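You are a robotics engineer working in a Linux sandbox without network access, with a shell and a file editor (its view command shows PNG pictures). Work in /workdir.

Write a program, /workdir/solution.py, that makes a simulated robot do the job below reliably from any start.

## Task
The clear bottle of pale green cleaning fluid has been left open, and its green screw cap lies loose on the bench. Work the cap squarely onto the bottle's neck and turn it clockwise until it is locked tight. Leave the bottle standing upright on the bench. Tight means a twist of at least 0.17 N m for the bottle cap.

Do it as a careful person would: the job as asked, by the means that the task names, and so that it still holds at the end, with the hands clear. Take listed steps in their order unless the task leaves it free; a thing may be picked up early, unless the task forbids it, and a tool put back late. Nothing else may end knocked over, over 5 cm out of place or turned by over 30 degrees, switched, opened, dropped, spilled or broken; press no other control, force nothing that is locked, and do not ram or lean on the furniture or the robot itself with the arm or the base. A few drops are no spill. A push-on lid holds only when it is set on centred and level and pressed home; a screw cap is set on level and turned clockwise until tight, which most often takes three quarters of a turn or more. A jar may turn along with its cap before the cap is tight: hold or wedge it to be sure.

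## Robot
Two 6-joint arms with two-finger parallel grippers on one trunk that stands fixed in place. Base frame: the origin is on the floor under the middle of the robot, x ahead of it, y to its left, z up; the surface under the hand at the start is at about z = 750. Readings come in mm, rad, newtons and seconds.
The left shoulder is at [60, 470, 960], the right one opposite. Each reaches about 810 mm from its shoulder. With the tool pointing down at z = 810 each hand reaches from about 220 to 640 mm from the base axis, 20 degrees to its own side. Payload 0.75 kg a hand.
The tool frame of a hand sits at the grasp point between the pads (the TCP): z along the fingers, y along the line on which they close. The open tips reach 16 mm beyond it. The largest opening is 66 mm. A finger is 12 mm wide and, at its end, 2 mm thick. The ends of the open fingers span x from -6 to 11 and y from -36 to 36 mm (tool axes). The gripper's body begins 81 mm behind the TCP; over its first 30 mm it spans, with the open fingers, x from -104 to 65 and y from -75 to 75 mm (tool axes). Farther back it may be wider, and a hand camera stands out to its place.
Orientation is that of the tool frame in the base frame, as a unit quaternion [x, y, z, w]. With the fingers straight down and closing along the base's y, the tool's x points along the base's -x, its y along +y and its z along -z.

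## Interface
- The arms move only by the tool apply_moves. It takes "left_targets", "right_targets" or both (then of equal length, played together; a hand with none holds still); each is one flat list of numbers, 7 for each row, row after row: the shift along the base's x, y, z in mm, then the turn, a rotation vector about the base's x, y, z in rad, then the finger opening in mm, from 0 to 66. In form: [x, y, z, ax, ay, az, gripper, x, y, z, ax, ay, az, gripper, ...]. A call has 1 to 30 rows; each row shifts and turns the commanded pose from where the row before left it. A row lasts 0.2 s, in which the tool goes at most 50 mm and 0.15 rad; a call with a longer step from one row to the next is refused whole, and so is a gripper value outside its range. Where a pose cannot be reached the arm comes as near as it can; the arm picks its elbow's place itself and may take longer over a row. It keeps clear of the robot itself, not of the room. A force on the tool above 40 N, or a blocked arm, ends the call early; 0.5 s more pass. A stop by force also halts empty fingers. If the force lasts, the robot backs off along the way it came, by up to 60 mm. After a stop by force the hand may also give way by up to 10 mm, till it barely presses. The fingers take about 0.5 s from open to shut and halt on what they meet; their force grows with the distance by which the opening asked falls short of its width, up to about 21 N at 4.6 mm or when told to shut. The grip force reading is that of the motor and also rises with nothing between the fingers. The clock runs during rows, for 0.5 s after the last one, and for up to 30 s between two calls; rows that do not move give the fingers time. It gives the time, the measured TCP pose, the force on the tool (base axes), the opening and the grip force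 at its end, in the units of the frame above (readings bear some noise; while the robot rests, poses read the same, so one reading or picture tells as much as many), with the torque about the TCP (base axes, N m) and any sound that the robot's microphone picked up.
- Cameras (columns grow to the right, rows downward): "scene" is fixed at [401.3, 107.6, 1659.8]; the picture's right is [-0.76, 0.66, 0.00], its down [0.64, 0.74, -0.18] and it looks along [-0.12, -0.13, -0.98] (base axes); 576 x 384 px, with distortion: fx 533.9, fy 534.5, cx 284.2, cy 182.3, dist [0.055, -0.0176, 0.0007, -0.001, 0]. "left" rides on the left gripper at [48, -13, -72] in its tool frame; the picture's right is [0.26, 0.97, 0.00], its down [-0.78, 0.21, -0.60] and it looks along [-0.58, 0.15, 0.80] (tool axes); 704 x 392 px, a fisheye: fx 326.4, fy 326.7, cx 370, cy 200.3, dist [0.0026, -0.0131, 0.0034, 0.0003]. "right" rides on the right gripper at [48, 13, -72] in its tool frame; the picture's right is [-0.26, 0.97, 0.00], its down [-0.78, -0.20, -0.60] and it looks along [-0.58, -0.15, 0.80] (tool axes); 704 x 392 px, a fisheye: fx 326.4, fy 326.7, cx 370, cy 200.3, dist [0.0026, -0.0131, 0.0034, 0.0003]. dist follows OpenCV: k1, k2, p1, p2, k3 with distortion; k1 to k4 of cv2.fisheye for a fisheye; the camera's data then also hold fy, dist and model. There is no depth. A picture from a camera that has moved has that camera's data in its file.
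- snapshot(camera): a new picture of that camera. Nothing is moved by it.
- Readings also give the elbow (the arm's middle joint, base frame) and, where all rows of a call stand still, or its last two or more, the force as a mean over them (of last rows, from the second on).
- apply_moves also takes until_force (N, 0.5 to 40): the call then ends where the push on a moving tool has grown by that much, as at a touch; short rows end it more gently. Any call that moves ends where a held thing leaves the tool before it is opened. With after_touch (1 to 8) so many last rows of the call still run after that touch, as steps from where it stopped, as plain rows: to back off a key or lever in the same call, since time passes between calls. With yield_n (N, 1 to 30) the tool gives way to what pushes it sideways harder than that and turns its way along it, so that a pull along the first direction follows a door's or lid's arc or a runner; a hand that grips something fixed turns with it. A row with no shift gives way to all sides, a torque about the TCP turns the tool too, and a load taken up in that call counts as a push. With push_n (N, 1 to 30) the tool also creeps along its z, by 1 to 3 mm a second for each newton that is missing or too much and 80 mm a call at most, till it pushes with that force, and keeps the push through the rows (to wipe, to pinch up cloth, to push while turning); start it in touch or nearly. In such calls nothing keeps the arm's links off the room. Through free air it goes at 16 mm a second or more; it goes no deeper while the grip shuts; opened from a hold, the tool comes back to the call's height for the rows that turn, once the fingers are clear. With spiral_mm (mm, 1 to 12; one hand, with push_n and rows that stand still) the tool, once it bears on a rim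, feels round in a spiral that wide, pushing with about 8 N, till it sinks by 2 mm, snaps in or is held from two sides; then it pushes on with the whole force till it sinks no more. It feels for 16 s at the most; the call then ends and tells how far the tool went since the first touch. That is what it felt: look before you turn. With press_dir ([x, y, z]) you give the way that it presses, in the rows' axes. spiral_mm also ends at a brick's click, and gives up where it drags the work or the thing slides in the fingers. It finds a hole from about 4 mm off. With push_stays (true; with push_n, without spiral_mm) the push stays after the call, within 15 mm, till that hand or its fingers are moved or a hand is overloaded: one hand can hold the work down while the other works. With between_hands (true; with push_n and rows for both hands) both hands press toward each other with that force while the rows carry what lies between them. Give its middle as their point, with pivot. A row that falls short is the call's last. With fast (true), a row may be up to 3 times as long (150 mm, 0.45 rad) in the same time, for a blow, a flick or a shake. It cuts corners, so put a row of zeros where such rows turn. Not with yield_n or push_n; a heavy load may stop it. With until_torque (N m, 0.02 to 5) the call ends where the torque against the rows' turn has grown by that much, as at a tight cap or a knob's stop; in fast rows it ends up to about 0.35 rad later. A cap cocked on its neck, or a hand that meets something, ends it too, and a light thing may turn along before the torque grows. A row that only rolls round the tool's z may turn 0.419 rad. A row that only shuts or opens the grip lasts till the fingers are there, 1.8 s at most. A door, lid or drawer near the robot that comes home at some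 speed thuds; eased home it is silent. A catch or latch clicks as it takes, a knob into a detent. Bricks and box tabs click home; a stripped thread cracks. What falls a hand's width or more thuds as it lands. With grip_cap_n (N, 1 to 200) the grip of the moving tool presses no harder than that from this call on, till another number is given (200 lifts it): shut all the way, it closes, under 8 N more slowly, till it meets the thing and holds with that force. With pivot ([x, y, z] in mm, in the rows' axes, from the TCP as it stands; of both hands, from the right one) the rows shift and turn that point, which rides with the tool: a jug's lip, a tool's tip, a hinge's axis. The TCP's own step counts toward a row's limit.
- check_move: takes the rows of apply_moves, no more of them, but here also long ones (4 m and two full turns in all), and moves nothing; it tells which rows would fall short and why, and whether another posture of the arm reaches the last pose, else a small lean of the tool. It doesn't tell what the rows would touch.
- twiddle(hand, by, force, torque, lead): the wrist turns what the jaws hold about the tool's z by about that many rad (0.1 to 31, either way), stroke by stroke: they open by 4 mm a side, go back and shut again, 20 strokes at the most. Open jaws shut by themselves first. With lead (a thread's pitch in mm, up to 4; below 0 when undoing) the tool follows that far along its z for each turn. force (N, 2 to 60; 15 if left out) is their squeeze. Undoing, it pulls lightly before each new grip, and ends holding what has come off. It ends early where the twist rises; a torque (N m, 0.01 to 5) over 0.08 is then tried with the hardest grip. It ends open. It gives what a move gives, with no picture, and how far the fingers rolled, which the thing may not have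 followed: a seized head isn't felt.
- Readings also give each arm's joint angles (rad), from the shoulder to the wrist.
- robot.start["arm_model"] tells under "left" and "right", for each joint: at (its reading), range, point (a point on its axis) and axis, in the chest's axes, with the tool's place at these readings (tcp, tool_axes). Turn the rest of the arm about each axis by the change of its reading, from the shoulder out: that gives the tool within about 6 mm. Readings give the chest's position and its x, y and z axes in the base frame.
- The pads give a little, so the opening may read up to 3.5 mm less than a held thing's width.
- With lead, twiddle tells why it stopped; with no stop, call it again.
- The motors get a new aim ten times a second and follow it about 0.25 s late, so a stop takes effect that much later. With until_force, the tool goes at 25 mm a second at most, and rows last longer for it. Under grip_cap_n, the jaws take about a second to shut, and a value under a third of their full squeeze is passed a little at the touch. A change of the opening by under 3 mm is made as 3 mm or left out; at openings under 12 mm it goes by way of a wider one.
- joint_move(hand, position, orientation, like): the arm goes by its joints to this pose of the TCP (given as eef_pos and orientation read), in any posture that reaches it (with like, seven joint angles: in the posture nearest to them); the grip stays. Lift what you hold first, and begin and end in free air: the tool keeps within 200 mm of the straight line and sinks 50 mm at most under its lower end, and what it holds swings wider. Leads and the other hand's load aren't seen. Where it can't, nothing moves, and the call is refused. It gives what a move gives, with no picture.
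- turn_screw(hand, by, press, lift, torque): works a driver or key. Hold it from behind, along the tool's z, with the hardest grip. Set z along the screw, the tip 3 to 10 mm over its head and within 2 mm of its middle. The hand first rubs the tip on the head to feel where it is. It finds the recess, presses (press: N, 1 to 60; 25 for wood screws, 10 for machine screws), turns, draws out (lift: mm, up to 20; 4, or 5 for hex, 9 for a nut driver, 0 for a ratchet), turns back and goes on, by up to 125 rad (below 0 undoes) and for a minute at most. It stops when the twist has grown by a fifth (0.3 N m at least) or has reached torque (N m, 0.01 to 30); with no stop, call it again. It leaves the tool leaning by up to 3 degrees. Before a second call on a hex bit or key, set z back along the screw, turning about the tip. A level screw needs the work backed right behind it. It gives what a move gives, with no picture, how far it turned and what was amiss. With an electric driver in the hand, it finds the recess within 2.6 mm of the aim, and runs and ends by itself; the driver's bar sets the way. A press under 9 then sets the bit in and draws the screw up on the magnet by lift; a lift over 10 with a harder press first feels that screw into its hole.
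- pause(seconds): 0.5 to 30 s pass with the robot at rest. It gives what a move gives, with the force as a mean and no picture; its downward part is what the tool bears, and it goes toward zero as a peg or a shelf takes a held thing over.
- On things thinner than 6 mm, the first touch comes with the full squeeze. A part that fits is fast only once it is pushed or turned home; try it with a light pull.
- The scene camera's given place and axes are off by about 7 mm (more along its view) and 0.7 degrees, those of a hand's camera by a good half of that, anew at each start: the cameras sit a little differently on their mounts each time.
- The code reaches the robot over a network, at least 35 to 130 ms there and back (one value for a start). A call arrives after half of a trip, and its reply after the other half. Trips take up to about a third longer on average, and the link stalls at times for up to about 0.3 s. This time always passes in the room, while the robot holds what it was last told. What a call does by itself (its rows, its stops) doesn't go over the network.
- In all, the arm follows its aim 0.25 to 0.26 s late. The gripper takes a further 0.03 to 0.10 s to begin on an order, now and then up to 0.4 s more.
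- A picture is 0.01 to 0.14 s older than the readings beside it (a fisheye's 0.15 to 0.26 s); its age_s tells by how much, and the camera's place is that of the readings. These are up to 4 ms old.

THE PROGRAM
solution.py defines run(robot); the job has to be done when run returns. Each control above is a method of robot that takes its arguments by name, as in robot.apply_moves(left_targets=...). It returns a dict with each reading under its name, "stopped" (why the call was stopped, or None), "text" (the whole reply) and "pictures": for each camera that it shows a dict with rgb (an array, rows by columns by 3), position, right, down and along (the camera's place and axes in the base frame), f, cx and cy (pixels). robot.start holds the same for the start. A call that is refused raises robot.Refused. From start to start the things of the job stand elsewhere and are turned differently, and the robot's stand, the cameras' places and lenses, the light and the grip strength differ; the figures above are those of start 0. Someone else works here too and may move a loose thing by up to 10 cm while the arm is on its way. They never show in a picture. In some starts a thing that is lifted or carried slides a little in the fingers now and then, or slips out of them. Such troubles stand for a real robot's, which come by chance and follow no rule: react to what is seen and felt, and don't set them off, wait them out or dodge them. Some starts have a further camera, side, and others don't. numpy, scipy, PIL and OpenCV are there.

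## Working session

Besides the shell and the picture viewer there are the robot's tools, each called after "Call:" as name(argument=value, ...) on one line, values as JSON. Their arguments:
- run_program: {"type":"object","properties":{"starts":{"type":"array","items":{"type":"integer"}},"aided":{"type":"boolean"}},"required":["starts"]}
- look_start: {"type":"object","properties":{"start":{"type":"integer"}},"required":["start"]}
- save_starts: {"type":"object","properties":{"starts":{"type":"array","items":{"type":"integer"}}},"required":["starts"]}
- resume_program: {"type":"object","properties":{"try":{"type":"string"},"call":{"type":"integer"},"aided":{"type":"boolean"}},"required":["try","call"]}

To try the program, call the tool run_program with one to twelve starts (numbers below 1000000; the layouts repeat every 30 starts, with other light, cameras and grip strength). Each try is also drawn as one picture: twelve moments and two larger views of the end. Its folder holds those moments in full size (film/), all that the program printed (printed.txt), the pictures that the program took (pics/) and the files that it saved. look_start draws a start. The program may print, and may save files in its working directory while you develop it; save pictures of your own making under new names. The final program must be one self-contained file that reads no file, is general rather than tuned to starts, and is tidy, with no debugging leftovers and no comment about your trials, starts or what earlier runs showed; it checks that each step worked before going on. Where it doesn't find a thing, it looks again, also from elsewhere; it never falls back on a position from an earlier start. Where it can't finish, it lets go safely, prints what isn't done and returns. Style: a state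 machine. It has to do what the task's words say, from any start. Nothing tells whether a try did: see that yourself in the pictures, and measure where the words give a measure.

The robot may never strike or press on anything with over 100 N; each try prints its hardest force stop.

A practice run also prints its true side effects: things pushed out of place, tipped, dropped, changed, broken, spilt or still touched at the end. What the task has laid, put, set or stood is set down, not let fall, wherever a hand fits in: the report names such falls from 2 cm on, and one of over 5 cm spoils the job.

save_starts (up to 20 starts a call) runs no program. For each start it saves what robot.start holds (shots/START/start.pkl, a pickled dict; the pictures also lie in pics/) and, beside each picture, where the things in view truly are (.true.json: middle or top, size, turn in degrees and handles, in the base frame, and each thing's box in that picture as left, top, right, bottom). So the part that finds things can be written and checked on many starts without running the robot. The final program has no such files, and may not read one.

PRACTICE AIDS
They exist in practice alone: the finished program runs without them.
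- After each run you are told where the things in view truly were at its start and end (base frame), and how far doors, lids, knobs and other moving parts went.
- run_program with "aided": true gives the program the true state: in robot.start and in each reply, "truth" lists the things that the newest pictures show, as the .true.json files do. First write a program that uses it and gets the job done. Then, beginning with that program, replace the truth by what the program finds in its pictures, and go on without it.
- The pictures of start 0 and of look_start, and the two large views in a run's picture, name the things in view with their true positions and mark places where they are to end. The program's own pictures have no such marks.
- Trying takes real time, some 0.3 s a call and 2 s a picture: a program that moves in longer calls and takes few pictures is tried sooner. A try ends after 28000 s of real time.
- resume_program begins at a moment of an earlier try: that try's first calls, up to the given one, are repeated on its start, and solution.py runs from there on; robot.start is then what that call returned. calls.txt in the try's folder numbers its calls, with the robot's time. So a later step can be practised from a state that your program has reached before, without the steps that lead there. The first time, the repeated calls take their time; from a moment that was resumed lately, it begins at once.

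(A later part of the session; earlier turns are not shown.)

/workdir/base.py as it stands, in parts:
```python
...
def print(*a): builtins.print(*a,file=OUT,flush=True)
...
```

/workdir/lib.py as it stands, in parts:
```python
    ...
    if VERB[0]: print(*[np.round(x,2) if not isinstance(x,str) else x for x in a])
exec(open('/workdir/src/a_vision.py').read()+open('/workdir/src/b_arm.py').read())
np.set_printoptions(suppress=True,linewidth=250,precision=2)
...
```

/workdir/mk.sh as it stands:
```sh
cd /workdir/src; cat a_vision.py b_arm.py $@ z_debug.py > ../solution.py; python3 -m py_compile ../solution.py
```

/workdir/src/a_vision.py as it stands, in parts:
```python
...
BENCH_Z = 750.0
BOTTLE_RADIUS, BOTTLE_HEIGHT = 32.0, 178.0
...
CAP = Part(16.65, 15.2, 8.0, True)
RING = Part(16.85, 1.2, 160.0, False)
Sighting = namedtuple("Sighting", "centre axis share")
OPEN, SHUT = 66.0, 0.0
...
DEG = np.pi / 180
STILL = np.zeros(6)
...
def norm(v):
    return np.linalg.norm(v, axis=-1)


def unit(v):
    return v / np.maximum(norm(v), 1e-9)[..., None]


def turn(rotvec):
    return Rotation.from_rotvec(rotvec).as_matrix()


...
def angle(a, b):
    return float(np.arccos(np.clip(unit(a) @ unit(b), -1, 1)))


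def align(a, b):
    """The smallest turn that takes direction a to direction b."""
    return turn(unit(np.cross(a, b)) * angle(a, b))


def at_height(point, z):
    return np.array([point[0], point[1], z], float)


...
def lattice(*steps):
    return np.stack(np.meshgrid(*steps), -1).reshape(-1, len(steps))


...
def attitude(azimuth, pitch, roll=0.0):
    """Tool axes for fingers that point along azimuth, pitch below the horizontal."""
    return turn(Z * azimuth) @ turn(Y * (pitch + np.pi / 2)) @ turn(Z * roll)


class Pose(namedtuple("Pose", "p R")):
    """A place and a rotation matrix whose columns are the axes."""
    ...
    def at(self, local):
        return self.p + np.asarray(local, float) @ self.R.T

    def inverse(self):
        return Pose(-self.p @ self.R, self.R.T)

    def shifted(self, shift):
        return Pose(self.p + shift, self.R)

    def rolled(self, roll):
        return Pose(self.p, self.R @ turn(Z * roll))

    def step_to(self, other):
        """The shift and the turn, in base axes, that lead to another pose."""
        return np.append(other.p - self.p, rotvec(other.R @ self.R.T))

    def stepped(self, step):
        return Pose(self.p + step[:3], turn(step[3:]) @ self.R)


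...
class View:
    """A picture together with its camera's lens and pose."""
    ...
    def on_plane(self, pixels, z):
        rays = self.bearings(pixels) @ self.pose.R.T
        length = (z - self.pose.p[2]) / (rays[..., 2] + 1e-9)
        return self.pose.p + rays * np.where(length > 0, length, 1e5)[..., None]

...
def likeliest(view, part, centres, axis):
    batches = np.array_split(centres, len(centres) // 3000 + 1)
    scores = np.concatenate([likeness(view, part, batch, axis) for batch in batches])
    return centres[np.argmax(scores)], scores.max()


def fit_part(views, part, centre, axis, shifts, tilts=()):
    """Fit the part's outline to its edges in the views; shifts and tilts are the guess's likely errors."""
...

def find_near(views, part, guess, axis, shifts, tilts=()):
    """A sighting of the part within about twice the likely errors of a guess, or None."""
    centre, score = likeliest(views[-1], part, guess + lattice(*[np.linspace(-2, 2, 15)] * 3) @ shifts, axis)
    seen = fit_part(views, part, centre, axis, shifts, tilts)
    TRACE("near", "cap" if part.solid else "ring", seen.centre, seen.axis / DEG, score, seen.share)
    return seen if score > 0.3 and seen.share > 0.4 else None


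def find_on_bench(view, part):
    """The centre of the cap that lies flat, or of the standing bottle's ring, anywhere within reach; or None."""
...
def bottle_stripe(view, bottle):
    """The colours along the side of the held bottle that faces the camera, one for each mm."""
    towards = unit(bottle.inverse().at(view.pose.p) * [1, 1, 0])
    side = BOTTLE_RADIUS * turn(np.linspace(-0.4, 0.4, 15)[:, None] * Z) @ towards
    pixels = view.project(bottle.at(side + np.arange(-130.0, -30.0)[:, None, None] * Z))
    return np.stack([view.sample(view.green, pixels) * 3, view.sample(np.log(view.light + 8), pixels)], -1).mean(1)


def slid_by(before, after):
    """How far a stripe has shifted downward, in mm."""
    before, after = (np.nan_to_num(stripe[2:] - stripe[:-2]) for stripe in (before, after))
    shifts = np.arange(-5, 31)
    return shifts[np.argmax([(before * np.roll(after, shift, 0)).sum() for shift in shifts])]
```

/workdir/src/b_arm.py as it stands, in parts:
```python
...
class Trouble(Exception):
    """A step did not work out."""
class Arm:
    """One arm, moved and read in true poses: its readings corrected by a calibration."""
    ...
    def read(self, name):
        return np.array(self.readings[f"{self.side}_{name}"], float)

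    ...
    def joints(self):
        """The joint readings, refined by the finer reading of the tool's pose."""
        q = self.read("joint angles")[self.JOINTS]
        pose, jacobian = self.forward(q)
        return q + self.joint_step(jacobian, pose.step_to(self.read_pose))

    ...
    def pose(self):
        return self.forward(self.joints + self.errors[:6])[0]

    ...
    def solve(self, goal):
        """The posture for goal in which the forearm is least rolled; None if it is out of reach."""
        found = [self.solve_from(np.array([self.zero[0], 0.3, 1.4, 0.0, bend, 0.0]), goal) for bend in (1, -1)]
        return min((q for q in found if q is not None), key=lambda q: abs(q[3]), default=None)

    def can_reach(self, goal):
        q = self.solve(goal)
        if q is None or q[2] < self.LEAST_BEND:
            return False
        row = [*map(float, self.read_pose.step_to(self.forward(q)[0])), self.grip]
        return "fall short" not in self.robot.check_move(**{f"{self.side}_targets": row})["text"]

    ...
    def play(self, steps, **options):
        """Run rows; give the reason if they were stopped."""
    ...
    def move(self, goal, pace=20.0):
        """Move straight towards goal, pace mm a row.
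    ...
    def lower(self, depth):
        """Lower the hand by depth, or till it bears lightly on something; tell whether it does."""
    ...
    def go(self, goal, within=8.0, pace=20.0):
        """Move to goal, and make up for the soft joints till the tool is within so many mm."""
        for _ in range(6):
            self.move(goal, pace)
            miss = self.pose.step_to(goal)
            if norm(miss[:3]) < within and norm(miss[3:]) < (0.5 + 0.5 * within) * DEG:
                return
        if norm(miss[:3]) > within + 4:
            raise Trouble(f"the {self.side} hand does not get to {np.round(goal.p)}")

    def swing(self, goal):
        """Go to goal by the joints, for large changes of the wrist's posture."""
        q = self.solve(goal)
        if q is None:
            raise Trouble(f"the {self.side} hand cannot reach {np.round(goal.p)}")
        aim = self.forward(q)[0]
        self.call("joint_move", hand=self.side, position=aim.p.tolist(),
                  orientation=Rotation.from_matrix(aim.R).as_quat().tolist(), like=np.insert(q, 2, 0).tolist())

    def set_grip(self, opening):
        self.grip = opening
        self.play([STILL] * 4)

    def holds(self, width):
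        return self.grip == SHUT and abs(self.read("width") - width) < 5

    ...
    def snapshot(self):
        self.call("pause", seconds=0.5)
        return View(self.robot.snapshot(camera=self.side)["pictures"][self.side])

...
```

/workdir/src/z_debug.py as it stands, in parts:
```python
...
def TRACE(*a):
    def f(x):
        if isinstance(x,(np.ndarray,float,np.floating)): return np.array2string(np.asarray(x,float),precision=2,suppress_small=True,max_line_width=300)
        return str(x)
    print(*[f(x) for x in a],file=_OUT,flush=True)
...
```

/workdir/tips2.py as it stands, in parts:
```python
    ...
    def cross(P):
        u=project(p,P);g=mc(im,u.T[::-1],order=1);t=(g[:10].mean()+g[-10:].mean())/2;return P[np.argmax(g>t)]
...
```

```bash
cd /workdir && cp src/c_job.py src/old_c_job.py && python3 - <<'E'
import re
p='src/a_vision.py';s=open(p).read()
s=s.replace('''    centre, score = likeliest(views[-1], part, guess + lattice(*[np.linspace(-2, 2, 15)] * 3) @ shifts, axis)
    seen = fit_part(views, part, centre, axis, shifts, tilts)
''','''    spread = lattice(*[np.linspace(-2, 2, max(2 * int(size) + 1, 11)) for size in norm(shifts)])
    centre, score = likeliest(view, part, guess + spread @ shifts, axis)
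    seen = fit_part([view], part, centre, axis, shifts, tilts)
''').replace("def find_near(views, part","def find_near(view, part")
s=re.sub(r'    def on_plane.*?\n\n','',s,flags=re.S,count=1)
open(p,'w').write(s)
p='src/b_arm.py';s=open(p).read()
s=s.replace('''        for _ in range(6):
            self.move(goal, pace)
            miss = self.pose.step_to(goal)
            if norm(miss[:3]) < within and norm(miss[3:]) < (0.5 + 0.5 * within) * DEG:
                return
        if norm''','''        strain = np.zeros(3)
        for _ in range(6):
            self.move(goal, pace)
            miss = self.pose.step_to(goal)
            strain += miss[:3]
            if norm(strain) > 28 or norm(miss[:3]) < within and norm(miss[3:]) < (0.5 + 0.5 * within) * DEG:
                break
        if norm''')
s=s.replace('''    def swing(self, goal):''','''    def rise(self, z, pace=20.0):
        """Go straight up to height z, if the tool is lower."""
        if self.pose.p[2] < z - 8:
            self.go(Pose(at_height(self.pose.p, z), self.pose.R), 8, pace)

    def swing(self, goal):''')
open(p,'w').write(s)
E
cat > src/c_job.py <<'E'

# --------------------------------------------------------------------- job

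# Viewpoints of each hand: place, then azimuth, pitch and roll in degrees.
TOURS = {
    "right": [((330, -200, 990), 0, 88, 40), ((400, -130, 1000), 20, 60, 80), ((330, -260, 1020), -20, 62, -20),
              ((420, -220, 985), 15, 75, 10), ((310, -130, 1040), -20, 50, 45), ((390, -150, 985), 0, 85, 75),
              ((320, -220, 985), 0, 88, 5)],
    "left": [((340, 140, 1000), 0, 88, -55), ((390, 60, 1000), -20, 62, -80), ((300, 170, 1040), 20, 65, -5),
             ((400, 130, 990), 0, 82, -10), ((310, 60, 1030), 15, 48, -40), ((400, 90, 1050), -15, 40, -25),
             ((300, 200, 1010), 0, 85, -10)]}
WORK_SPOT = np.array([375.0, -70.0, BENCH_Z])       # where both hands reach well
WAITING_SPOT = WORK_SPOT + [25, -170, 40]
CLEAR_Z = BENCH_Z + BOTTLE_HEIGHT + 65
GRIP_LEVEL, GRIP_PITCH = 76.0, 17 * DEG
PERCHED_CAP, SEATED_CAP, TIGHT_CAP = 26.0, 16.5, 13.5       # the cap's centre above the ring
THREAD_LEAD = 3.5 / (2 * np.pi)
LOOSE = 48.0
TIGHT_TORQUE = 0.17
HAND_BODY = lattice(np.linspace(-116, 65, 10), np.linspace(-75, 75, 9), [-81])


class Job:
    """A state machine: each state does one step, checks it and returns the next state."""

    def __init__(self, robot):
        self.robot = robot
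        readings = dict(robot.start)
        self.left, self.right = Arm(robot, "left", readings), Arm(robot, "right", readings)
        self.shots = {"left": [], "right": []}
        self.ring = None            # the standing bottle's ring, as the left hand sees it
        self.neck = None            # the same, as the right hand sees it
        self.ring_in_hand = None
        self.cap_in_hand = None
        self.bottle_goal = None
        self.cap_on_neck = False
        self.turned = 0.0
        self.tight = False
        self.done = False

    # ------------------------------------------------------------- helpers

    def scene(self):
        return View(self.robot.snapshot(camera="scene")["pictures"]["scene"])

    @staticmethod
    def viewpoints(arm):
        return [Pose(np.array(place, float), attitude(arm.azimuth(place) + azimuth * DEG, pitch * DEG, roll * DEG))
                for place, azimuth, pitch, roll in TOURS[arm.side]]

    def locate(self, arm, part, name):
        """Look for a part on the bench: from here, and then from one viewpoint after another."""
        for viewpoint in [None] + self.viewpoints(arm)[::-1]:
            if viewpoint:
                arm.rise(CLEAR_Z)
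                arm.move(viewpoint)
            for look in (arm.look, self.scene):
                centre = find_on_bench(look(), part)
                if centre is not None:
                    return centre
        raise Trouble(f"the {name} is not to be seen")

    @property
    def bottle(self):
        """The held bottle's pose, with its origin in the ring."""
        return self.left.pose @ self.ring_in_hand

    @property
    def way_back(self):
        """The level direction in which the left hand draws off the bottle."""
        return -unit(self.left.pose.R[:, 2] * [1, 1, 0])

    def side_grip(self):
        """The left hand's pose on the standing bottle, and the way back from there."""
        for offset in (0, 15, 30, 45):
            azimuth = self.left.azimuth(self.ring) - offset * DEG
            grip = Pose(self.ring - Z * (RING.level - GRIP_LEVEL), attitude(azimuth, GRIP_PITCH))
            back = -turn(Z * azimuth) @ X
            if self.left.can_reach(grip) and self.left.can_reach(grip.shifted(75 * back - 10 * Z)):
                return grip, back
        raise Trouble("the bottle is out of reach")

    def bottle_at(self, ring):
        """The left hand's pose that holds the bottle upright with its ring here."""
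        fingers = self.ring_in_hand.R[2]
        heading = self.left.azimuth(ring) - np.arctan2(fingers[1], fingers[0])
        return Pose(ring, turn(Z * heading)) @ self.ring_in_hand.inverse()

    def cap_grip(self, cap, R):
        return Pose(cap - R @ [1.0, 0, 7.0] + 2.5 * Z, R)

    def cap_attitude(self, cap):
        """The most upright attitude in which the right hand gets at the cap; None if the bottle is in the way."""
        right, in_reach = self.right, False
        obstacles = [(self.bottle.p, BOTTLE_RADIUS), (self.bottle.p + 140 * self.way_back, 90)]
        for pitch, roll in ((90, 0), (90, 40), (90, -40), (90, 80), (90, -80), (78, 0), (66, 0), (56, 0), (48, 0)):
            grip = self.cap_grip(cap, attitude(right.azimuth(cap), pitch * DEG, roll * DEG))
            q = right.solve(grip)
            if q is not None and q[2] > (0.8 if pitch > 50 else right.LEAST_BEND):
                in_reach = True
                room = min(norm((grip.at(HAND_BODY) - centre)[:, :2]).min() - radius for centre, radius in obstacles)
                if room > 30 and right.can_reach(grip):
                    TRACE("attitude", pitch, roll, room)
                    return grip.R
        if not in_reach:
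            raise Trouble("the cap is out of reach")
        return None

    def see_held_cap(self, view):
        """The cap's centre and axis in the right tool's frame."""
        hand, cap = self.right.pose, self.cap_in_hand
        axis = hand.R @ cap.axis
        seen = self.right.holds(2 * CAP.radius) and find_near(
            view, CAP, hand.at(cap.centre), axis, hand.R.T * [[5], [1], [5]], [0.15 * np.cross(hand.R[:, 1], axis)])
        if not seen:
            raise Trouble("the cap is not in the hand")
        TRACE("in hand", hand.inverse().at(seen.centre), seen.axis @ hand.R / DEG)
        return Sighting(hand.inverse().at(seen.centre), seen.axis @ hand.R, seen.share)

    def cap_at(self, centre):
        """The right hand's pose that holds the cap level with its centre here."""
        R = attitude(self.right.azimuth(centre), 90 * DEG)
        R = align(R @ self.cap_in_hand.axis, Z) @ R
        return Pose(centre - R @ self.cap_in_hand.centre, R)

    @property
    def cap_level(self):
        """How high the held cap is above the ring."""
        TRACE("OFFSET", self.right.pose.at(self.cap_in_hand.centre) - self.neck)
        return (self.right.pose.at(self.cap_in_hand.centre) - self.neck)[2]

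    def turn_cap(self, by, press=0.0):
        """Turn the held cap clockwise along its thread; give the torque that this takes."""
        hand = self.right.pose
        self.right.move(Pose(hand.p - Z * (by * THREAD_LEAD + press), align(hand.R[:, 2], -Z) @ hand.R).rolled(by))
        return self.right.read("moment")[2]

    def release_bottle(self):
        self.left.set_grip(OPEN)
        self.left.move(self.left.pose.shifted(65 * self.way_back), 5)

    # -------------------------------------------------------------- states

    def calibrate(self):
        """Let each hand look round, to learn where its camera and fingers truly are."""
        for arm in (self.right, self.left):
            shots = []
            for lift in (0, 25):
                for viewpoint in self.viewpoints(arm):
                    arm.move(viewpoint.shifted(lift * (X + Z)), 25)
                    shots.append((arm.joints, arm.snapshot()))
                if arm.calibrate(shots):
                    break
            else:
                raise Trouble(f"the {arm.side} hand's pictures do not fit together")
        return self.find_bottle

    def take_stock(self):
        """Choose the next step from what the hands hold."""
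        if not self.left.holds(2 * BOTTLE_RADIUS):
            return self.withdraw_left
        if self.cap_on_neck:
            return self.check_seat
        if not self.right.holds(2 * CAP.radius):
            return self.pick_cap
        if norm((self.bottle.p - WORK_SPOT)[:2]) > 20:
            self.bottle_goal = WORK_SPOT
            return self.carry_bottle
        return self.find_neck

    def find_bottle(self):
        left = self.left
        ring = self.locate(left, RING, "open bottle")
        above = Pose(ring, attitude(left.azimuth(ring), 75 * DEG))
        left.go(Pose(above.at([25, 0, -100]), above.R))
        self.ring = find_on_bench(left.look(), RING)
        if self.ring is None or norm(self.ring - ring) > 40:
            raise Trouble("the bottle is not where it was")
        grip, back = self.side_grip()
        left.swing(Pose(at_height(grip.p + 70 * back, CLEAR_Z + 10), grip.R))
        ring = find_on_bench(self.scene(), RING)
        if ring is not None and norm(self.ring - ring) > 40:
            raise Trouble("the bottle is not where it was")
        return self.grip_bottle

    def grip_bottle(self):
        left = self.left
        grip, back = self.side_grip()
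        left.go(grip.shifted(65 * back), 3, 12)
        seen = find_near(left.look(), RING, self.ring, Z, np.diag([8, 8, 2]))
        if seen is None:
            raise Trouble("the bottle is not where it was")
        grip, self.ring = grip.shifted(seen.centre - self.ring), seen.centre
        for distance, within in ((36, 1.5), (18, 2.0), (2, 2.5)):
            left.go(grip.shifted(distance * back), within, 5)
        left.set_grip(SHUT)
        if not left.holds(2 * BOTTLE_RADIUS):
            raise Trouble("the bottle is not in the hand")
        self.ring_in_hand = left.pose.inverse() @ Pose(self.ring, np.eye(3))
        return self.take_stock

    def pick_cap(self):
        right = self.right
        cap = self.locate(right, CAP, "cap")
        R = self.cap_attitude(cap)
        if R is None:
            self.bottle_goal = self.bottle.p + 70 * self.way_back
            return self.carry_bottle
        right.set_grip(OPEN)
        for offset, within in (((40, 0, -140), 8), ((0, 0, -55), 3), ((0, 0, -24), 1.2)):
            right.go(self.cap_grip(cap, R).shifted(R @ offset), within, 20 if within > 2 else 8)
            seen = find_on_bench(right.look(), CAP)
            if seen is None or norm(seen - cap) > 4 * within + 4:
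                raise Trouble("the cap is not where it was")
            cap = seen
        right.go(self.cap_grip(cap, R), 1.5, 5)
        right.set_grip(SHUT)
        self.cap_in_hand = Sighting(right.pose.inverse().at(cap) * [1, 0, 1], right.pose.R[2], 1.0)
        right.go(right.pose.shifted(20 * Z), 6, 6)
        self.cap_in_hand = self.see_held_cap(right.look())
        right.go(Pose(WAITING_SPOT, attitude(right.azimuth(WAITING_SPOT), 90 * DEG)), 12)
        return self.take_stock

    def carry_bottle(self):
        """Carry the open bottle just above the bench, and stop if it slides in the fingers."""
        left = self.left
        stripe = bottle_stripe(left.look(), self.bottle)
        left.go(left.pose.shifted(12 * Z), 5, 4)
        start = left.pose
        way = start.step_to(self.bottle_at(at_height(self.bottle_goal, self.ring[2] + 12)))
        hops = int(norm(way[:3]) / 35) + 1
        for hop in range(1, hops + 1):
            slid = slid_by(stripe, bottle_stripe(left.look(), self.bottle))
            TRACE("slid", slid)
            if slid > 3 or not left.holds(2 * BOTTLE_RADIUS):
                break
            left.move(start.stepped(way * hop / hops), 8)
        return self.stand_bottle

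    def stand_bottle(self):
        """Set the bottle down and let it stand by itself before it is gripped anew."""
        self.left.lower(self.bottle.p[2] - self.ring[2] + 10)
        self.ring = at_height(self.bottle.p, self.ring[2])
        self.release_bottle()
        return self.grip_bottle

    def find_neck(self):
        """Measure the held cap, and the neck from two sides, with the same camera."""
        right, neck, views = self.right, self.bottle.p, []
        right.rise(neck[2] + 70)
        for number, offset in enumerate(([-5, -48, 0], [-5, 48, 0], [-35, 0, -20], [20, -60, -20])):
            over = self.cap_at(neck + 52 * Z)
            aside = attitude(right.azimuth(neck), 90 * DEG) @ offset - 50 * over.R[:, 2] * [1, 1, 0]
            right.go(over.shifted(aside), 6)
            view = right.look()
            if number == 0:
                self.cap_in_hand = self.see_held_cap(view)
            seen = find_near(view, RING, neck, Z, np.diag([6, 6, 4] if views else [20, 20, 5]))
            if seen:
                views.append(view)
                neck = fit_part(views, RING, seen.centre, Z, np.diag([9, 9, 4])).centre
                TRACE("neck", neck, "from left's", neck - self.bottle.p)
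            if len(views) == 2:
                self.neck = neck
                return self.seat_cap
        raise Trouble("the neck is not to be seen")

    def seat_cap(self):
        """Set the cap level on the neck, and let go so that it settles squarely."""
        right = self.right
        right.go(self.cap_at(self.neck + (PERCHED_CAP + 16) * Z), 4, 10)
        seen = self.see_held_cap(right.look())
        if norm(seen.centre - self.cap_in_hand.centre) > 2 or angle(seen.axis, self.cap_in_hand.axis) > 7 * DEG:
            raise Trouble("the cap slides in the fingers")
        right.go(self.cap_at(self.neck + (PERCHED_CAP + 5) * Z), 1.0, 3)
        right.lower(self.cap_level - SEATED_CAP - 1)
        if self.cap_level > SEATED_CAP + 3:
            right.play([STILL] * 10, push_n=6, spiral_mm=4, press_dir=[0, 0, -1])
        if self.cap_level > SEATED_CAP + 4.5 or not right.holds(2 * CAP.radius):
            raise Trouble("the cap does not go onto the neck")
        right.set_grip(LOOSE)
        self.cap_on_neck, self.turned = True, 0.0
        return self.check_seat

    def check_seat(self):
        """Look at the cap on the neck, and grip it from above with the wrist wound back."""
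        right = self.right
        cap = self.neck + SEATED_CAP * Z
        R = attitude(right.azimuth(cap), 90 * DEG, -2.8)
        right.rise(cap[2] + 35, 6)
        right.go(Pose(cap + 28 * Z, R), 2)
        seen = find_near(right.look(), CAP, cap, Z, np.diag([3, 3, 4]))
        right.go(Pose(cap + 7 * Z, R), 1.0, 4)
        right.set_grip(SHUT)
        if not right.holds(2 * CAP.radius):
            self.cap_on_neck = False
            raise Trouble("the cap is not on the neck")
        return self.screw_cap if seen and norm(seen.centre - cap) < 5 else self.turn_back

    def turn_back(self):
        """Turn a cap that does not sit squarely anticlockwise, so that it drops into place."""
        right = self.right
        right.set_grip(LOOSE)
        right.go(right.pose.rolled(self.turned + 1.5 - 2.8 - right.joints[5]), 1.5)
        right.set_grip(SHUT)
        while right.joints[5] > -2.5:
            self.turn_cap(-0.29)
        self.turned = 0.0
        raise Trouble("the cap does not sit squarely")

    def screw_cap(self):
        """Turn the cap till the torque has grown to well over what is asked."""
        right = self.right
        start = right.joints[5]
        torques = [self.turn_cap(0.29, press=2)]
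        while right.joints[5] < 2.65 and torques[-1] < 0.45:
            rising = len(torques) > 2 and torques[-1] > np.median(torques[:6]) + 0.1
            torques.append(self.turn_cap(0.07 if rising else 0.29))
        self.turned += right.joints[5] - start
        TRACE("torques", np.array(torques), "turned", self.turned / DEG, "grip", right.read("grasp_force"))
        if torques[-1] < 0.45:
            raise Trouble("the cap does not get tight")
        if self.turned < 200 * DEG:
            return self.turn_back
        self.tight = True
        return self.let_go

    def let_go(self):
        """Take both hands away, and see that the bottle stands with its cap screwed down."""
        left, right = self.left, self.right
        right.set_grip(LOOSE)
        right.rise(self.neck[2] + 80, 8)
        self.release_bottle()
        left.move(left.pose.shifted(60 * self.way_back + 20 * Z))
        seen = find_near(right.look(), CAP, self.neck + TIGHT_CAP * Z, Z, np.diag([6, 6, 4]))
        TRACE("final", seen and seen.centre - self.neck)
        self.done = seen is not None
        right.move(right.pose.shifted([0, -90, 30]))
        return None

    def withdraw_left(self):
        left = self.left
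        if left.pose.p[2] < CLEAR_Z - 50:
            self.release_bottle()
        left.rise(CLEAR_Z + 10)
        left.swing(self.viewpoints(left)[-1])
        return self.find_bottle

    def withdraw_right(self):
        right = self.right
        if self.cap_on_neck or not right.holds(2 * CAP.radius):
            right.set_grip(LOOSE)
        right.rise(right.pose.p[2] + 30, 6)
        return self.take_stock


def run(robot):
    job = Job(robot)
    remedies = {job.calibrate: job.calibrate, job.find_bottle: job.withdraw_left, job.grip_bottle: job.withdraw_left,
                job.carry_bottle: job.stand_bottle, job.stand_bottle: job.withdraw_left, job.withdraw_left: job.withdraw_left}
    state, troubles = job.calibrate, 0
    for _ in range(80):
        TRACE("=====", state.__name__)
        try:
            state = state()
        except (Trouble, robot.Refused) as trouble:
            TRACE("TROUBLE", trouble)
            print(state.__name__, trouble)
            troubles += 1
            state = remedies.get(state, job.withdraw_right) if troubles < 4 else None
        if state is None:
            break
    print("done", job.done)
E
sh mk.sh c_job.py
```

```text
(no output)
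```

Call:
run_program(starts=[3,4,7,8,9,11,12,14,15,16], aided=true)

```text
start 3: the program ran to its end; ended at 266 s after 187 calls; force stops 0; side effects: none; picture: runs/016_start3/film.png
truly, at the start (base frame, mm): cleaning fluid bottle middle [490.0, 107.0, 839.0], turned 65.0 degrees; bottle cap middle [420.0, -50.0, 758.0], turned -90.0 degrees; fan rotor middle [547.0, 410.0, 1156.0], turned to -0.2 degrees (shut 0.0, open 360.0); tilting fan head middle [547.0, 439.0, 1157.0], turned to -0.0 degrees (shut 0.0, open 30.0); speaker module middle [649.0, 206.0, 800.0], turned -85.0 degrees; speaker module middle [662.0, 201.0, 793.0], turned -81.0 degrees; speaker module middle [642.0, -77.0, 789.0], turned -88.0 degrees; table fan middle [551.0, 474.0, 935.0], turned -90.0 degrees; opened phone middle [697.0, 230.0, 800.0], turned -85.0 degrees; logic board middle [707.0, 223.0, 799.0], turned -85.0 degrees; opened phone middle [709.0, 228.0, 793.0], turned -81.0 degrees; mobile phone middle [710.0, 224.0, 786.0], turned -88.0 degrees; opened phone middle [692.0, -56.0, 789.0], turned -88.0 degrees; logic board middle [702.0, -64.0, 788.0], turned -88.0 degrees; lamp switch middle [716.0, 301.0, 768.0], turned to 12.0 degrees (shut -12.0, open 12.0)
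truly, at the end (base frame, mm): cleaning fluid bottle middle [367.0, -73.0, 839.0], turned 43.0 degrees; bottle cap middle [367.0, -73.0, 923.0], turned 87.0 degrees; speaker module middle [642.0, -77.0, 789.0], turned -88.0 degrees; speaker module middle [649.0, 206.0, 800.0], turned -85.0 degrees; opened phone middle [692.0, -56.0, 789.0], turned -88.0 degrees; tweezer arm middle [709.0, -186.0, 792.0], turned to 3.2 degrees (shut 0.0, open 3.0); curved tweezers middle [719.0, -189.0, 787.0], turned -5.0 degrees; logic board middle [702.0, -64.0, 788.0], turned -88.0 degrees; opened phone middle [697.0, 230.0, 800.0], turned -85.0 degrees; logic board middle [707.0, 223.0, 799.0], turned -85.0 degrees; opened phone middle [709.0, 228.0, 793.0], turned -81.0 degrees
truly, parts that move: fan rotor turns from 0 (shut) to 360 (open) degrees: -0.2 at the start, -0.2 to -0.2 on the way, -0.2 at the end; tilting fan head turns from 0 (shut) to 30 (open) degrees: -0 at the start, -0 to -0 on the way, -0 at the end; lamp switch turns from -12 (shut) to 12 (open) degrees: 12 at the start, 12 to 12 on the way, 12 at the end; tweezer arm turns from 0 (shut) to 3 (open) degrees: 3.2 at the start, 3.2 to 3.2 on the way, 3.2 at the end; fan dial turns from 0 (shut) to 120 (open) degrees: 0 at the start, 0 to 0 on the way, 0 at the end; left folding leg turns from 0 (shut) to 102 (open) degrees: 0.1 at the start, 0.1 to 0.1 on the way, 0.1 at the end; right folding leg turns from 0 (shut) to 102 (open) degrees: 0.1 at the start, 0.1 to 0.1 on the way, 0.1 at the end; cross screwdriver swivel turns from 0 (shut) to 360 (open) degrees: -1.6 at the start, -1.6 to -1.6 on the way, -1.6 at the end
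done True

start 4: the program ran to its end; ended at 279 s after 195 calls; force stops 0; side effects: none; picture: runs/016_start4/film.png
truly, at the start (base frame, mm): cleaning fluid bottle middle [468.0, 104.0, 839.0], turned 136.0 degrees; bottle cap middle [420.0, -50.0, 758.0], turned -90.0 degrees; fan rotor middle [547.0, 410.0, 1156.0], turned to -0.2 degrees (shut 0.0, open 360.0); tilting fan head middle [547.0, 439.0, 1157.0], turned to -0.0 degrees (shut 0.0, open 30.0); speaker module middle [642.0, -77.0, 789.0], turned -88.0 degrees; fan dial middle [516.0, 481.0, 951.0], turned to 0.0 degrees (shut 0.0, open 120.0); opened phone middle [692.0, -56.0, 789.0], turned -88.0 degrees; logic board middle [702.0, -64.0, 788.0], turned -88.0 degrees; tweezer arm middle [709.0, -186.0, 792.0], turned to 3.2 degrees (shut 0.0, open 3.0)
truly, at the end (base frame, mm): cleaning fluid bottle middle [375.0, -73.0, 839.0], turned 117.0 degrees; bottle cap middle [375.0, -73.0, 923.0], turned 10.0 degrees; speaker module middle [642.0, -77.0, 789.0], turned -88.0 degrees; opened phone middle [692.0, -56.0, 789.0], turned -88.0 degrees; tweezer arm middle [709.0, -186.0, 792.0], turned to 3.2 degrees (shut 0.0, open 3.0); curved tweezers middle [719.0, -189.0, 787.0], turned -5.0 degrees; logic board middle [702.0, -64.0, 788.0], turned -88.0 degrees
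truly, parts that move: fan rotor turns from 0 (shut) to 360 (open) degrees: -0.2 at the start, -0.2 to -0.2 on the way, -0.2 at the end; tilting fan head turns from 0 (shut) to 30 (open) degrees: -0 at the start, -0 to -0 on the way, -0 at the end; fan dial turns from 0 (shut) to 120 (open) degrees: 0 at the start, 0 to 0 on the way, 0 at the end; tweezer arm turns from 0 (shut) to 3 (open) degrees: 3.2 at the start, 3.2 to 3.2 on the way, 3.2 at the end; lamp switch turns from -12 (shut) to 12 (open) degrees: 12 at the start, 12 to 12 on the way, 12 at the end; left folding leg turns from 0 (shut) to 102 (open) degrees: 0.1 at the start, 0.1 to 0.1 on the way, 0.1 at the end; right folding leg turns from 0 (shut) to 102 (open) degrees: 0.1 at the start, 0.1 to 0.1 on the way, 0.1 at the end; flat screwdriver swivel turns from 0 (shut) to 360 (open) degrees: 0 at the start, 0 to 0 on the way, 0 at the end
done True

start 7: the program ran to its end; ended at 291 s after 197 calls; force stops 0; side effects: none; picture: runs/016_start7/film.png
truly, at the start (base frame, mm): cleaning fluid bottle middle [462.0, 208.0, 839.0], turned -75.0 degrees; bottle cap middle [470.0, 0.0, 758.0], turned -90.0 degrees; fan rotor middle [597.0, 460.0, 1156.0], turned to -0.2 degrees (shut 0.0, open 360.0); tilting fan head middle [597.0, 489.0, 1157.0], turned to -0.0 degrees (shut 0.0, open 30.0); fan dial middle [566.0, 531.0, 951.0], turned to 0.0 degrees (shut 0.0, open 120.0); speaker module middle [692.0, -27.0, 789.0], turned -88.0 degrees; table fan middle [601.0, 524.0, 935.0], turned -90.0 degrees
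truly, at the end (base frame, mm): cleaning fluid bottle middle [391.0, -63.0, 839.0], turned -101.0 degrees; bottle cap middle [391.0, -63.0, 923.0], turned 12.0 degrees; speaker module middle [692.0, -27.0, 789.0], turned -88.0 degrees; opened phone middle [742.0, -6.0, 789.0], turned -88.0 degrees; tweezer arm middle [759.0, -136.0, 792.0], turned to 3.2 degrees (shut 0.0, open 3.0); curved tweezers middle [769.0, -139.0, 787.0], turned -5.0 degrees; logic board middle [752.0, -14.0, 788.0], turned -88.0 degrees
truly, parts that move: fan rotor turns from 0 (shut) to 360 (open) degrees: -0.2 at the start, -0.2 to -0.2 on the way, -0.2 at the end; tilting fan head turns from 0 (shut) to 30 (open) degrees: -0 at the start, -0 to -0 on the way, -0 at the end; fan dial turns from 0 (shut) to 120 (open) degrees: 0 at the start, 0 to 0 on the way, 0 at the end; tweezer arm turns from 0 (shut) to 3 (open) degrees: 3.2 at the start, 3.2 to 3.2 on the way, 3.2 at the end; left folding leg turns from 0 (shut) to 102 (open) degrees: 0.1 at the start, 0.1 to 0.1 on the way, 0.1 at the end; lamp switch turns from -12 (shut) to 12 (open) degrees: 12 at the start, 12 to 12 on the way, 12 at the end; right folding leg turns from 0 (shut) to 102 (open) degrees: 0.1 at the start, 0.1 to 0.1 on the way, 0.1 at the end
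done True

start 8: the program ran to its end; ended at 356 s after 249 calls; force stops 0; side effects: none; picture: runs/016_start8/film.png
truly, at the start (base frame, mm): cleaning fluid bottle middle [382.0, 76.0, 839.0], turned 168.0 degrees; bottle cap middle [420.0, -50.0, 758.0], turned -90.0 degrees; fan rotor middle [547.0, 410.0, 1156.0], turned to -0.2 degrees (shut 0.0, open 360.0); tilting fan head middle [547.0, 439.0, 1157.0], turned to -0.0 degrees (shut 0.0, open 30.0); fan dial middle [516.0, 481.0, 951.0], turned to 0.0 degrees (shut 0.0, open 120.0); speaker module middle [649.0, 206.0, 800.0], turned -85.0 degrees
truly, at the end (base frame, mm): cleaning fluid bottle middle [386.0, -59.0, 839.0], turned -169.0 degrees; bottle cap middle [386.0, -59.0, 923.0], turned 0.0 degrees; speaker module middle [642.0, -77.0, 789.0], turned -88.0 degrees; opened phone middle [692.0, -56.0, 789.0], turned -88.0 degrees; tweezer arm middle [709.0, -186.0, 792.0], turned to 3.2 degrees (shut 0.0, open 3.0); logic board middle [702.0, -64.0, 788.0], turned -88.0 degrees; curved tweezers middle [719.0, -189.0, 787.0], turned -5.0 degrees; rear camera middle [753.0, -74.0, 789.0], turned -88.0 degrees; repair mat middle [750.0, -50.0, 786.0], turned -88.0 degrees
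truly, parts that move: fan rotor turns from 0 (shut) to 360 (open) degrees: -0.2 at the start, -0.2 to -0.2 on the way, -0.2 at the end; tilting fan head turns from 0 (shut) to 30 (open) degrees: -0 at the start, -0 to -0 on the way, -0 at the end; fan dial turns from 0 (shut) to 120 (open) degrees: 0 at the start, 0 to 0 on the way, 0 at the end; tweezer arm turns from 0 (shut) to 3 (open) degrees: 3.2 at the start, 3.2 to 3.2 on the way, 3.2 at the end; cross screwdriver swivel turns from 0 (shut) to 360 (open) degrees: -1.6 at the start, -1.6 to -1.6 on the way, -1.6 at the end; lamp switch turns from -12 (shut) to 12 (open) degrees: 12 at the start, 12 to 12 on the way, 12 at the end; left folding leg turns from 0 (shut) to 102 (open) degrees: 0.1 at the start, 0.1 to 0.1 on the way, 0.1 at the end; right folding leg turns from 0 (shut) to 102 (open) degrees: 0.1 at the start, 0.1 to 0.1 on the way, 0.1 at the end
seat_cap the cap slides in the fingers
done True

start 9: the program ran to its end; ended at 280 s after 193 calls; force stops 0; side effects: none; picture: runs/016_start9/film.png
truly, at the start (base frame, mm): cleaning fluid bottle middle [353.0, 139.0, 839.0], turned -170.0 degrees; fan rotor middle [547.0, 459.0, 1156.0], turned to -0.2 degrees (shut 0.0, open 360.0); tilting fan head middle [547.0, 489.0, 1157.0], turned to -0.0 degrees (shut 0.0, open 30.0); bottle cap middle [420.0, 0.0, 758.0], turned -90.0 degrees; fan dial middle [516.0, 531.0, 951.0], turned to 0.0 degrees (shut 0.0, open 120.0); speaker module middle [642.0, -27.0, 789.0], turned -88.0 degrees
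truly, at the end (base frame, mm): cleaning fluid bottle middle [380.0, -65.0, 839.0], turned -177.0 degrees; bottle cap middle [380.0, -65.0, 923.0], turned -33.0 degrees; speaker module middle [642.0, -27.0, 789.0], turned -88.0 degrees; opened phone middle [692.0, -6.0, 789.0], turned -88.0 degrees; logic board middle [702.0, -14.0, 788.0], turned -88.0 degrees; tweezer arm middle [709.0, -136.0, 792.0], turned to 3.2 degrees (shut 0.0, open 3.0); curved tweezers middle [719.0, -139.0, 787.0], turned -5.0 degrees; rear camera middle [753.0, -24.0, 789.0], turned -88.0 degrees; repair mat middle [750.0, 0.0, 786.0], turned -88.0 degrees
truly, parts that move: fan rotor turns from 0 (shut) to 360 (open) degrees: -0.2 at the start, -0.2 to -0.2 on the way, -0.2 at the end; tilting fan head turns from 0 (shut) to 30 (open) degrees: -0 at the start, -0 to -0 on the way, -0 at the end; fan dial turns from 0 (shut) to 120 (open) degrees: 0 at the start, 0 to 0 on the way, 0 at the end; tweezer arm turns from 0 (shut) to 3 (open) degrees: 3.2 at the start, 3.2 to 3.2 on the way, 3.2 at the end; lamp switch turns from -12 (shut) to 12 (open) degrees: 12 at the start, 12 to 12 on the way, 12 at the end; left folding leg turns from 0 (shut) to 102 (open) degrees: 0.1 at the start, 0.1 to 0.1 on the way, 0.1 at the end; right folding leg turns from 0 (shut) to 102 (open) degrees: 0.1 at the start, 0.1 to 0.1 on the way, 0.1 at the end; flat screwdriver swivel turns from 0 (shut) to 360 (open) degrees: 0 at the start, 0 to 0 on the way, 0 at the end
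done True

start 11: the program ran to its end; ended at 313 s after 204 calls; force stops 0; side effects: none; picture: runs/016_start11/film.png
truly, at the start (base frame, mm): cleaning fluid bottle middle [418.0, 149.0, 839.0], turned -117.0 degrees; fan rotor middle [547.0, 459.0, 1156.0], turned to -0.2 degrees (shut 0.0, open 360.0); tilting fan head middle [547.0, 489.0, 1157.0], turned to -0.0 degrees (shut 0.0, open 30.0); bottle cap middle [420.0, 0.0, 758.0], turned -90.0 degrees; fan dial middle [516.0, 531.0, 951.0], turned to 0.0 degrees (shut 0.0, open 120.0); speaker module middle [649.0, 256.0, 800.0], turned -85.0 degrees; table fan middle [551.0, 524.0, 935.0], turned -90.0 degrees
truly, at the end (base frame, mm): cleaning fluid bottle middle [373.0, -80.0, 839.0], turned -134.0 degrees; bottle cap middle [373.0, -80.0, 923.0], turned -25.0 degrees; speaker module middle [642.0, -27.0, 789.0], turned -88.0 degrees; opened phone middle [692.0, -6.0, 789.0], turned -88.0 degrees; logic board middle [702.0, -14.0, 788.0], turned -88.0 degrees; tweezer arm middle [709.0, -136.0, 792.0], turned to 3.2 degrees (shut 0.0, open 3.0); curved tweezers middle [719.0, -139.0, 787.0], turned -5.0 degrees; rear camera middle [753.0, -24.0, 789.0], turned -88.0 degrees; repair mat middle [750.0, 0.0, 786.0], turned -88.0 degrees
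truly, parts that move: fan rotor turns from 0 (shut) to 360 (open) degrees: -0.2 at the start, -0.2 to -0.2 on the way, -0.2 at the end; tilting fan head turns from 0 (shut) to 30 (open) degrees: -0 at the start, -0 to -0 on the way, -0 at the end; fan dial turns from 0 (shut) to 120 (open) degrees: 0 at the start, 0 to 0 on the way, 0 at the end; tweezer arm turns from 0 (shut) to 3 (open) degrees: 3.2 at the start, 3.2 to 3.2 on the way, 3.2 at the end; cross screwdriver swivel turns from 0 (shut) to 360 (open) degrees: -1.6 at the start, -1.6 to -1.6 on the way, -1.6 at the end; lamp switch turns from -12 (shut) to 12 (open) degrees: 12 at the start, 12 to 12 on the way, 12 at the end; left folding leg turns from 0 (shut) to 102 (open) degrees: 0.1 at the start, 0.1 to 0.1 on the way, 0.1 at the end; right folding leg turns from 0 (shut) to 102 (open) degrees: 0.1 at the start, 0.1 to 0.1 on the way, 0.1 at the end
done True

start 12: the program ran to its end; ended at 283 s after 199 calls; force stops 0; side effects: none; picture: runs/016_start12/film.png
truly, at the start (base frame, mm): cleaning fluid bottle middle [329.0, 180.0, 839.0], turned -71.0 degrees; fan rotor middle [497.0, 459.0, 1156.0], turned to -0.2 degrees (shut 0.0, open 360.0); tilting fan head middle [497.0, 489.0, 1157.0], turned to -0.0 degrees (shut 0.0, open 30.0); bottle cap middle [370.0, 0.0, 758.0], turned -90.0 degrees; fan dial middle [466.0, 531.0, 951.0], turned to 0.0 degrees (shut 0.0, open 120.0); speaker module middle [592.0, -27.0, 789.0], turned -88.0 degrees; opened phone middle [642.0, -6.0, 789.0], turned -88.0 degrees
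truly, at the end (base frame, mm): cleaning fluid bottle middle [375.0, -63.0, 839.0], turned -69.0 degrees; bottle cap middle [375.0, -63.0, 923.0], turned 39.0 degrees; speaker module middle [592.0, -27.0, 789.0], turned -88.0 degrees; opened phone middle [642.0, -6.0, 789.0], turned -88.0 degrees; logic board middle [652.0, -14.0, 788.0], turned -88.0 degrees; tweezer arm middle [659.0, -136.0, 792.0], turned to 3.2 degrees (shut 0.0, open 3.0); curved tweezers middle [669.0, -139.0, 787.0], turned -5.0 degrees; rear camera middle [703.0, -24.0, 789.0], turned -88.0 degrees; repair mat middle [700.0, 0.0, 786.0], turned -88.0 degrees; connector plate middle [725.0, 58.0, 786.0], turned -87.0 degrees; lap desk middle [717.0, 28.0, 766.0], turned -90.0 degrees; left folding leg middle [718.0, 143.0, 760.0], turned to 0.1 degrees (shut 0.0, open 102.0); right folding leg middle [718.0, -87.0, 760.0], turned to 0.1 degrees (shut 0.0, open 102.0); flash module middle [747.0, 57.0, 786.0], turned -80.0 degrees
truly, parts that move: fan rotor turns from 0 (shut) to 360 (open) degrees: -0.2 at the start, -0.2 to -0.2 on the way, -0.2 at the end; tilting fan head turns from 0 (shut) to 30 (open) degrees: -0 at the start, -0 to -0 on the way, -0 at the end; fan dial turns from 0 (shut) to 120 (open) degrees: 0 at the start, 0 to 0 on the way, 0 at the end; tweezer arm turns from 0 (shut) to 3 (open) degrees: 3.2 at the start, 3.2 to 3.2 on the way, 3.2 at the end; cross screwdriver swivel turns from 0 (shut) to 360 (open) degrees: -1.6 at the start, -1.6 to -1.6 on the way, -1.6 at the end; three-point screwdriver swivel turns from 0 (shut) to 360 (open) degrees: 0 at the start, 0 to 0 on the way, 0 at the end; lamp switch turns from -12 (shut) to 12 (open) degrees: 12 at the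 start, 12 to 12 on the way, 12 at the end; left folding leg turns from 0 (shut) to 102 (open) degrees: 0.1 at the start, 0.1 to 0.1 on the way, 0.1 at the end
done True

start 14: the program ran to its end; ended at 288 s after 189 calls; force stops 0; side effects: none; picture: runs/016_start14/film.png
truly, at the start (base frame, mm): cleaning fluid bottle middle [344.0, 152.0, 839.0], turned 74.0 degrees; bottle cap middle [420.0, 0.0, 758.0], turned -90.0 degrees; tilting fan head middle [547.0, 489.0, 1157.0], turned to -0.0 degrees (shut 0.0, open 30.0); speaker module middle [642.0, -27.0, 789.0], turned -88.0 degrees; speaker module middle [649.0, 256.0, 800.0], turned -85.0 degrees; speaker module middle [662.0, 251.0, 793.0], turned -82.0 degrees; opened phone middle [692.0, -6.0, 789.0], turned -88.0 degrees; logic board middle [702.0, -14.0, 788.0], turned -88.0 degrees; table fan middle [551.0, 524.0, 935.0], turned -90.0 degrees; tweezer arm middle [709.0, -136.0, 792.0], turned to 3.2 degrees (shut 0.0, open 3.0); curved tweezers middle [719.0, -139.0, 787.0], turned -5.0 degrees; opened phone middle [697.0, 280.0, 800.0], turned -85.0 degrees
truly, at the end (base frame, mm): cleaning fluid bottle middle [382.0, -61.0, 839.0], turned 51.0 degrees; bottle cap middle [382.0, -61.0, 923.0], turned -9.0 degrees; speaker module middle [642.0, -27.0, 789.0], turned -88.0 degrees; opened phone middle [692.0, -6.0, 789.0], turned -88.0 degrees; logic board middle [702.0, -14.0, 788.0], turned -88.0 degrees; speaker module middle [649.0, 256.0, 800.0], turned -85.0 degrees; tweezer arm middle [709.0, -136.0, 792.0], turned to 3.2 degrees (shut 0.0, open 3.0); curved tweezers middle [719.0, -139.0, 787.0], turned -5.0 degrees; speaker module middle [662.0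, 251.0, 793.0], turned -82.0 degrees; rear camera middle [753.0, -24.0, 789.0], turned -88.0 degrees; repair mat middle [750.0, 0.0, 786.0], turned -88.0 degrees; opened phone middle [697.0, 280.0, 800.0], turned -85.0 degrees
truly, parts that move: tilting fan head turns from 0 (shut) to 30 (open) degrees: -0 at the start, -0 to -0 on the way, -0 at the end; tweezer arm turns from 0 (shut) to 3 (open) degrees: 3.2 at the start, 3.2 to 3.2 on the way, 3.2 at the end; fan dial turns from 0 (shut) to 120 (open) degrees: 0 at the start, 0 to 0 on the way, 0 at the end; fan rotor turns from 0 (shut) to 360 (open) degrees: -0.2 at the start, -0.2 to -0.2 on the way, -0.2 at the end; lamp switch turns from -12 (shut) to 12 (open) degrees: 12 at the start, 12 to 12 on the way, 12 at the end; left folding leg turns from 0 (shut) to 102 (open) degrees: 0.1 at the start, 0.1 to 0.1 on the way, 0.1 at the end; right folding leg turns from 0 (shut) to 102 (open) degrees: 0.1 at the start, 0.1 to 0.1 on the way, 0.1 at the end; cross screwdriver swivel turns from 0 (shut) to 360 (open) degrees: -1.6 at the start, -1.6 to -1.6 on the way, -1.6 at the end
done True

start 15: the program ran to its end; ended at 282 s after 185 calls; force stops 0; side effects: none; picture: runs/016_start15/film.png
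truly, at the start (base frame, mm): cleaning fluid bottle middle [354.0, 177.0, 839.0], turned -35.0 degrees; bottle cap middle [420.0, 0.0, 758.0], turned -90.0 degrees; fan rotor middle [547.0, 460.0, 1156.0], turned to -0.2 degrees (shut 0.0, open 360.0); tilting fan head middle [547.0, 489.0, 1157.0], turned to -0.0 degrees (shut 0.0, open 30.0); fan dial middle [516.0, 531.0, 951.0], turned to 0.0 degrees (shut 0.0, open 120.0); speaker module middle [642.0, -27.0, 789.0], turned -88.0 degrees
truly, at the end (base frame, mm): cleaning fluid bottle middle [387.0, -63.0, 839.0], turned -47.0 degrees; bottle cap middle [387.0, -63.0, 923.0], turned -1.0 degrees; speaker module middle [642.0, -27.0, 789.0], turned -88.0 degrees; opened phone middle [692.0, -6.0, 789.0], turned -88.0 degrees; logic board middle [702.0, -14.0, 788.0], turned -88.0 degrees; speaker module middle [649.0, 256.0, 800.0], turned -85.0 degrees; tweezer arm middle [709.0, -136.0, 792.0], turned to 3.2 degrees (shut 0.0, open 3.0); curved tweezers middle [719.0, -139.0, 787.0], turned -5.0 degrees; speaker module middle [662.0, 251.0, 793.0], turned -81.0 degrees; rear camera middle [753.0, -24.0, 789.0], turned -88.0 degrees; repair mat middle [750.0, 0.0, 786.0], turned -88.0 degrees; opened phone middle [697.0, 280.0, 800.0], turned -85.0 degrees; logic board middle [707.0, 273.0, 799.0], turned -85.0 degrees
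truly, parts that move: fan rotor turns from 0 (shut) to 360 (open) degrees: -0.2 at the start, -0.2 to -0.2 on the way, -0.2 at the end; tilting fan head turns from 0 (shut) to 30 (open) degrees: -0 at the start, -0 to -0 on the way, -0 at the end; fan dial turns from 0 (shut) to 120 (open) degrees: 0 at the start, 0 to 0 on the way, 0 at the end; tweezer arm turns from 0 (shut) to 3 (open) degrees: 3.2 at the start, 3.2 to 3.2 on the way, 3.2 at the end; cross screwdriver swivel turns from 0 (shut) to 360 (open) degrees: -1.6 at the start, -1.6 to -1.6 on the way, -1.6 at the end; lamp switch turns from -12 (shut) to 12 (open) degrees: 12 at the start, 12 to 12 on the way, 12 at the end; right folding leg turns from 0 (shut) to 102 (open) degrees: 0.1 at the start, 0.1 to 0.1 on the way, 0.1 at the end; left folding leg turns from 0 (shut) to 102 (open) degrees: 0.1 at the start, 0.1 to 0.1 on the way, 0.1 at the end
done True

start 16: the program ran to its end; ended at 257 s after 181 calls; force stops 0; side effects: none; picture: runs/016_start16/film.png
truly, at the start (base frame, mm): cleaning fluid bottle middle [347.0, 70.0, 839.0], turned -117.0 degrees; fan rotor middle [547.0, 360.0, 1156.0], turned to -0.2 degrees (shut 0.0, open 360.0); fan dial middle [516.0, 431.0, 951.0], turned to 0.0 degrees (shut 0.0, open 120.0); tilting fan head middle [547.0, 389.0, 1157.0], turned to -0.0 degrees (shut 0.0, open 30.0); bottle cap middle [420.0, -100.0, 758.0], turned -90.0 degrees; table fan middle [551.0, 424.0, 935.0], turned -90.0 degrees; speaker module middle [649.0, 156.0, 800.0], turned -85.0 degrees; opened phone middle [697.0, 180.0, 800.0], turned -85.0 degrees; logic board middle [707.0, 173.0, 799.0], turned -85.0 degrees; opened phone middle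 [709.0, 178.0, 793.0], turned -81.0 degrees; mobile phone middle [710.0, 174.0, 786.0], turned -88.0 degrees; speaker module middle [642.0, -127.0, 789.0], turned -88.0 degrees; inline switch middle [716.0, 251.0, 761.0], turned -78.0 degrees; ribbed parts tray middle [726.0, 238.0, 752.0], turned -90.0 degrees
truly, at the end (base frame, mm): cleaning fluid bottle middle [368.0, -69.0, 839.0], turned -129.0 degrees; bottle cap middle [368.0, -69.0, 923.0], turned -9.0 degrees; speaker module middle [642.0, -127.0, 789.0], turned -88.0 degrees; phone screw middle [696.0, 39.0, 786.0], turned -100.0 degrees; opened phone middle [692.0, -106.0, 789.0], turned -88.0 degrees; logic board middle [702.0, -114.0, 788.0], turned -88.0 degrees; opened phone middle [697.0, 180.0, 800.0], turned -85.0 degrees; tweezer arm middle [709.0, -236.0, 792.0], turned to 3.2 degrees (shut 0.0, open 3.0); curved tweezers middle [719.0, -239.0, 787.0], turned -5.0 degrees; opened phone middle [709.0, 178.0, 793.0], turned -81.0 degrees; mobile phone middle [710.0, 174.0, 786.0], turned -88.0 degrees
truly, parts that move: fan rotor turns from 0 (shut) to 360 (open) degrees: -0.2 at the start, -0.2 to -0.2 on the way, -0.2 at the end; fan dial turns from 0 (shut) to 120 (open) degrees: 0 at the start, 0 to 0 on the way, 0 at the end; tilting fan head turns from 0 (shut) to 30 (open) degrees: -0 at the start, -0 to -0 on the way, -0 at the end; tweezer arm turns from 0 (shut) to 3 (open) degrees: 3.2 at the start, 3.2 to 3.2 on the way, 3.2 at the end; lamp switch turns from -12 (shut) to 12 (open) degrees: 12 at the start, 12 to 12 on the way, 12 at the end; left folding leg turns from 0 (shut) to 102 (open) degrees: 0.1 at the start, 0.1 to 0.1 on the way, 0.1 at the end; right folding leg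 turns from 0 (shut) to 102 (open) degrees: 0.1 at the start, 0.1 to 0.1 on the way, 0.1 at the end; cross screwdriver swivel turns from 0 (shut) to 360 (open) degrees: -1.6 at the start, -1.6 to -1.6 on the way, -1.6 at the end
done True
```

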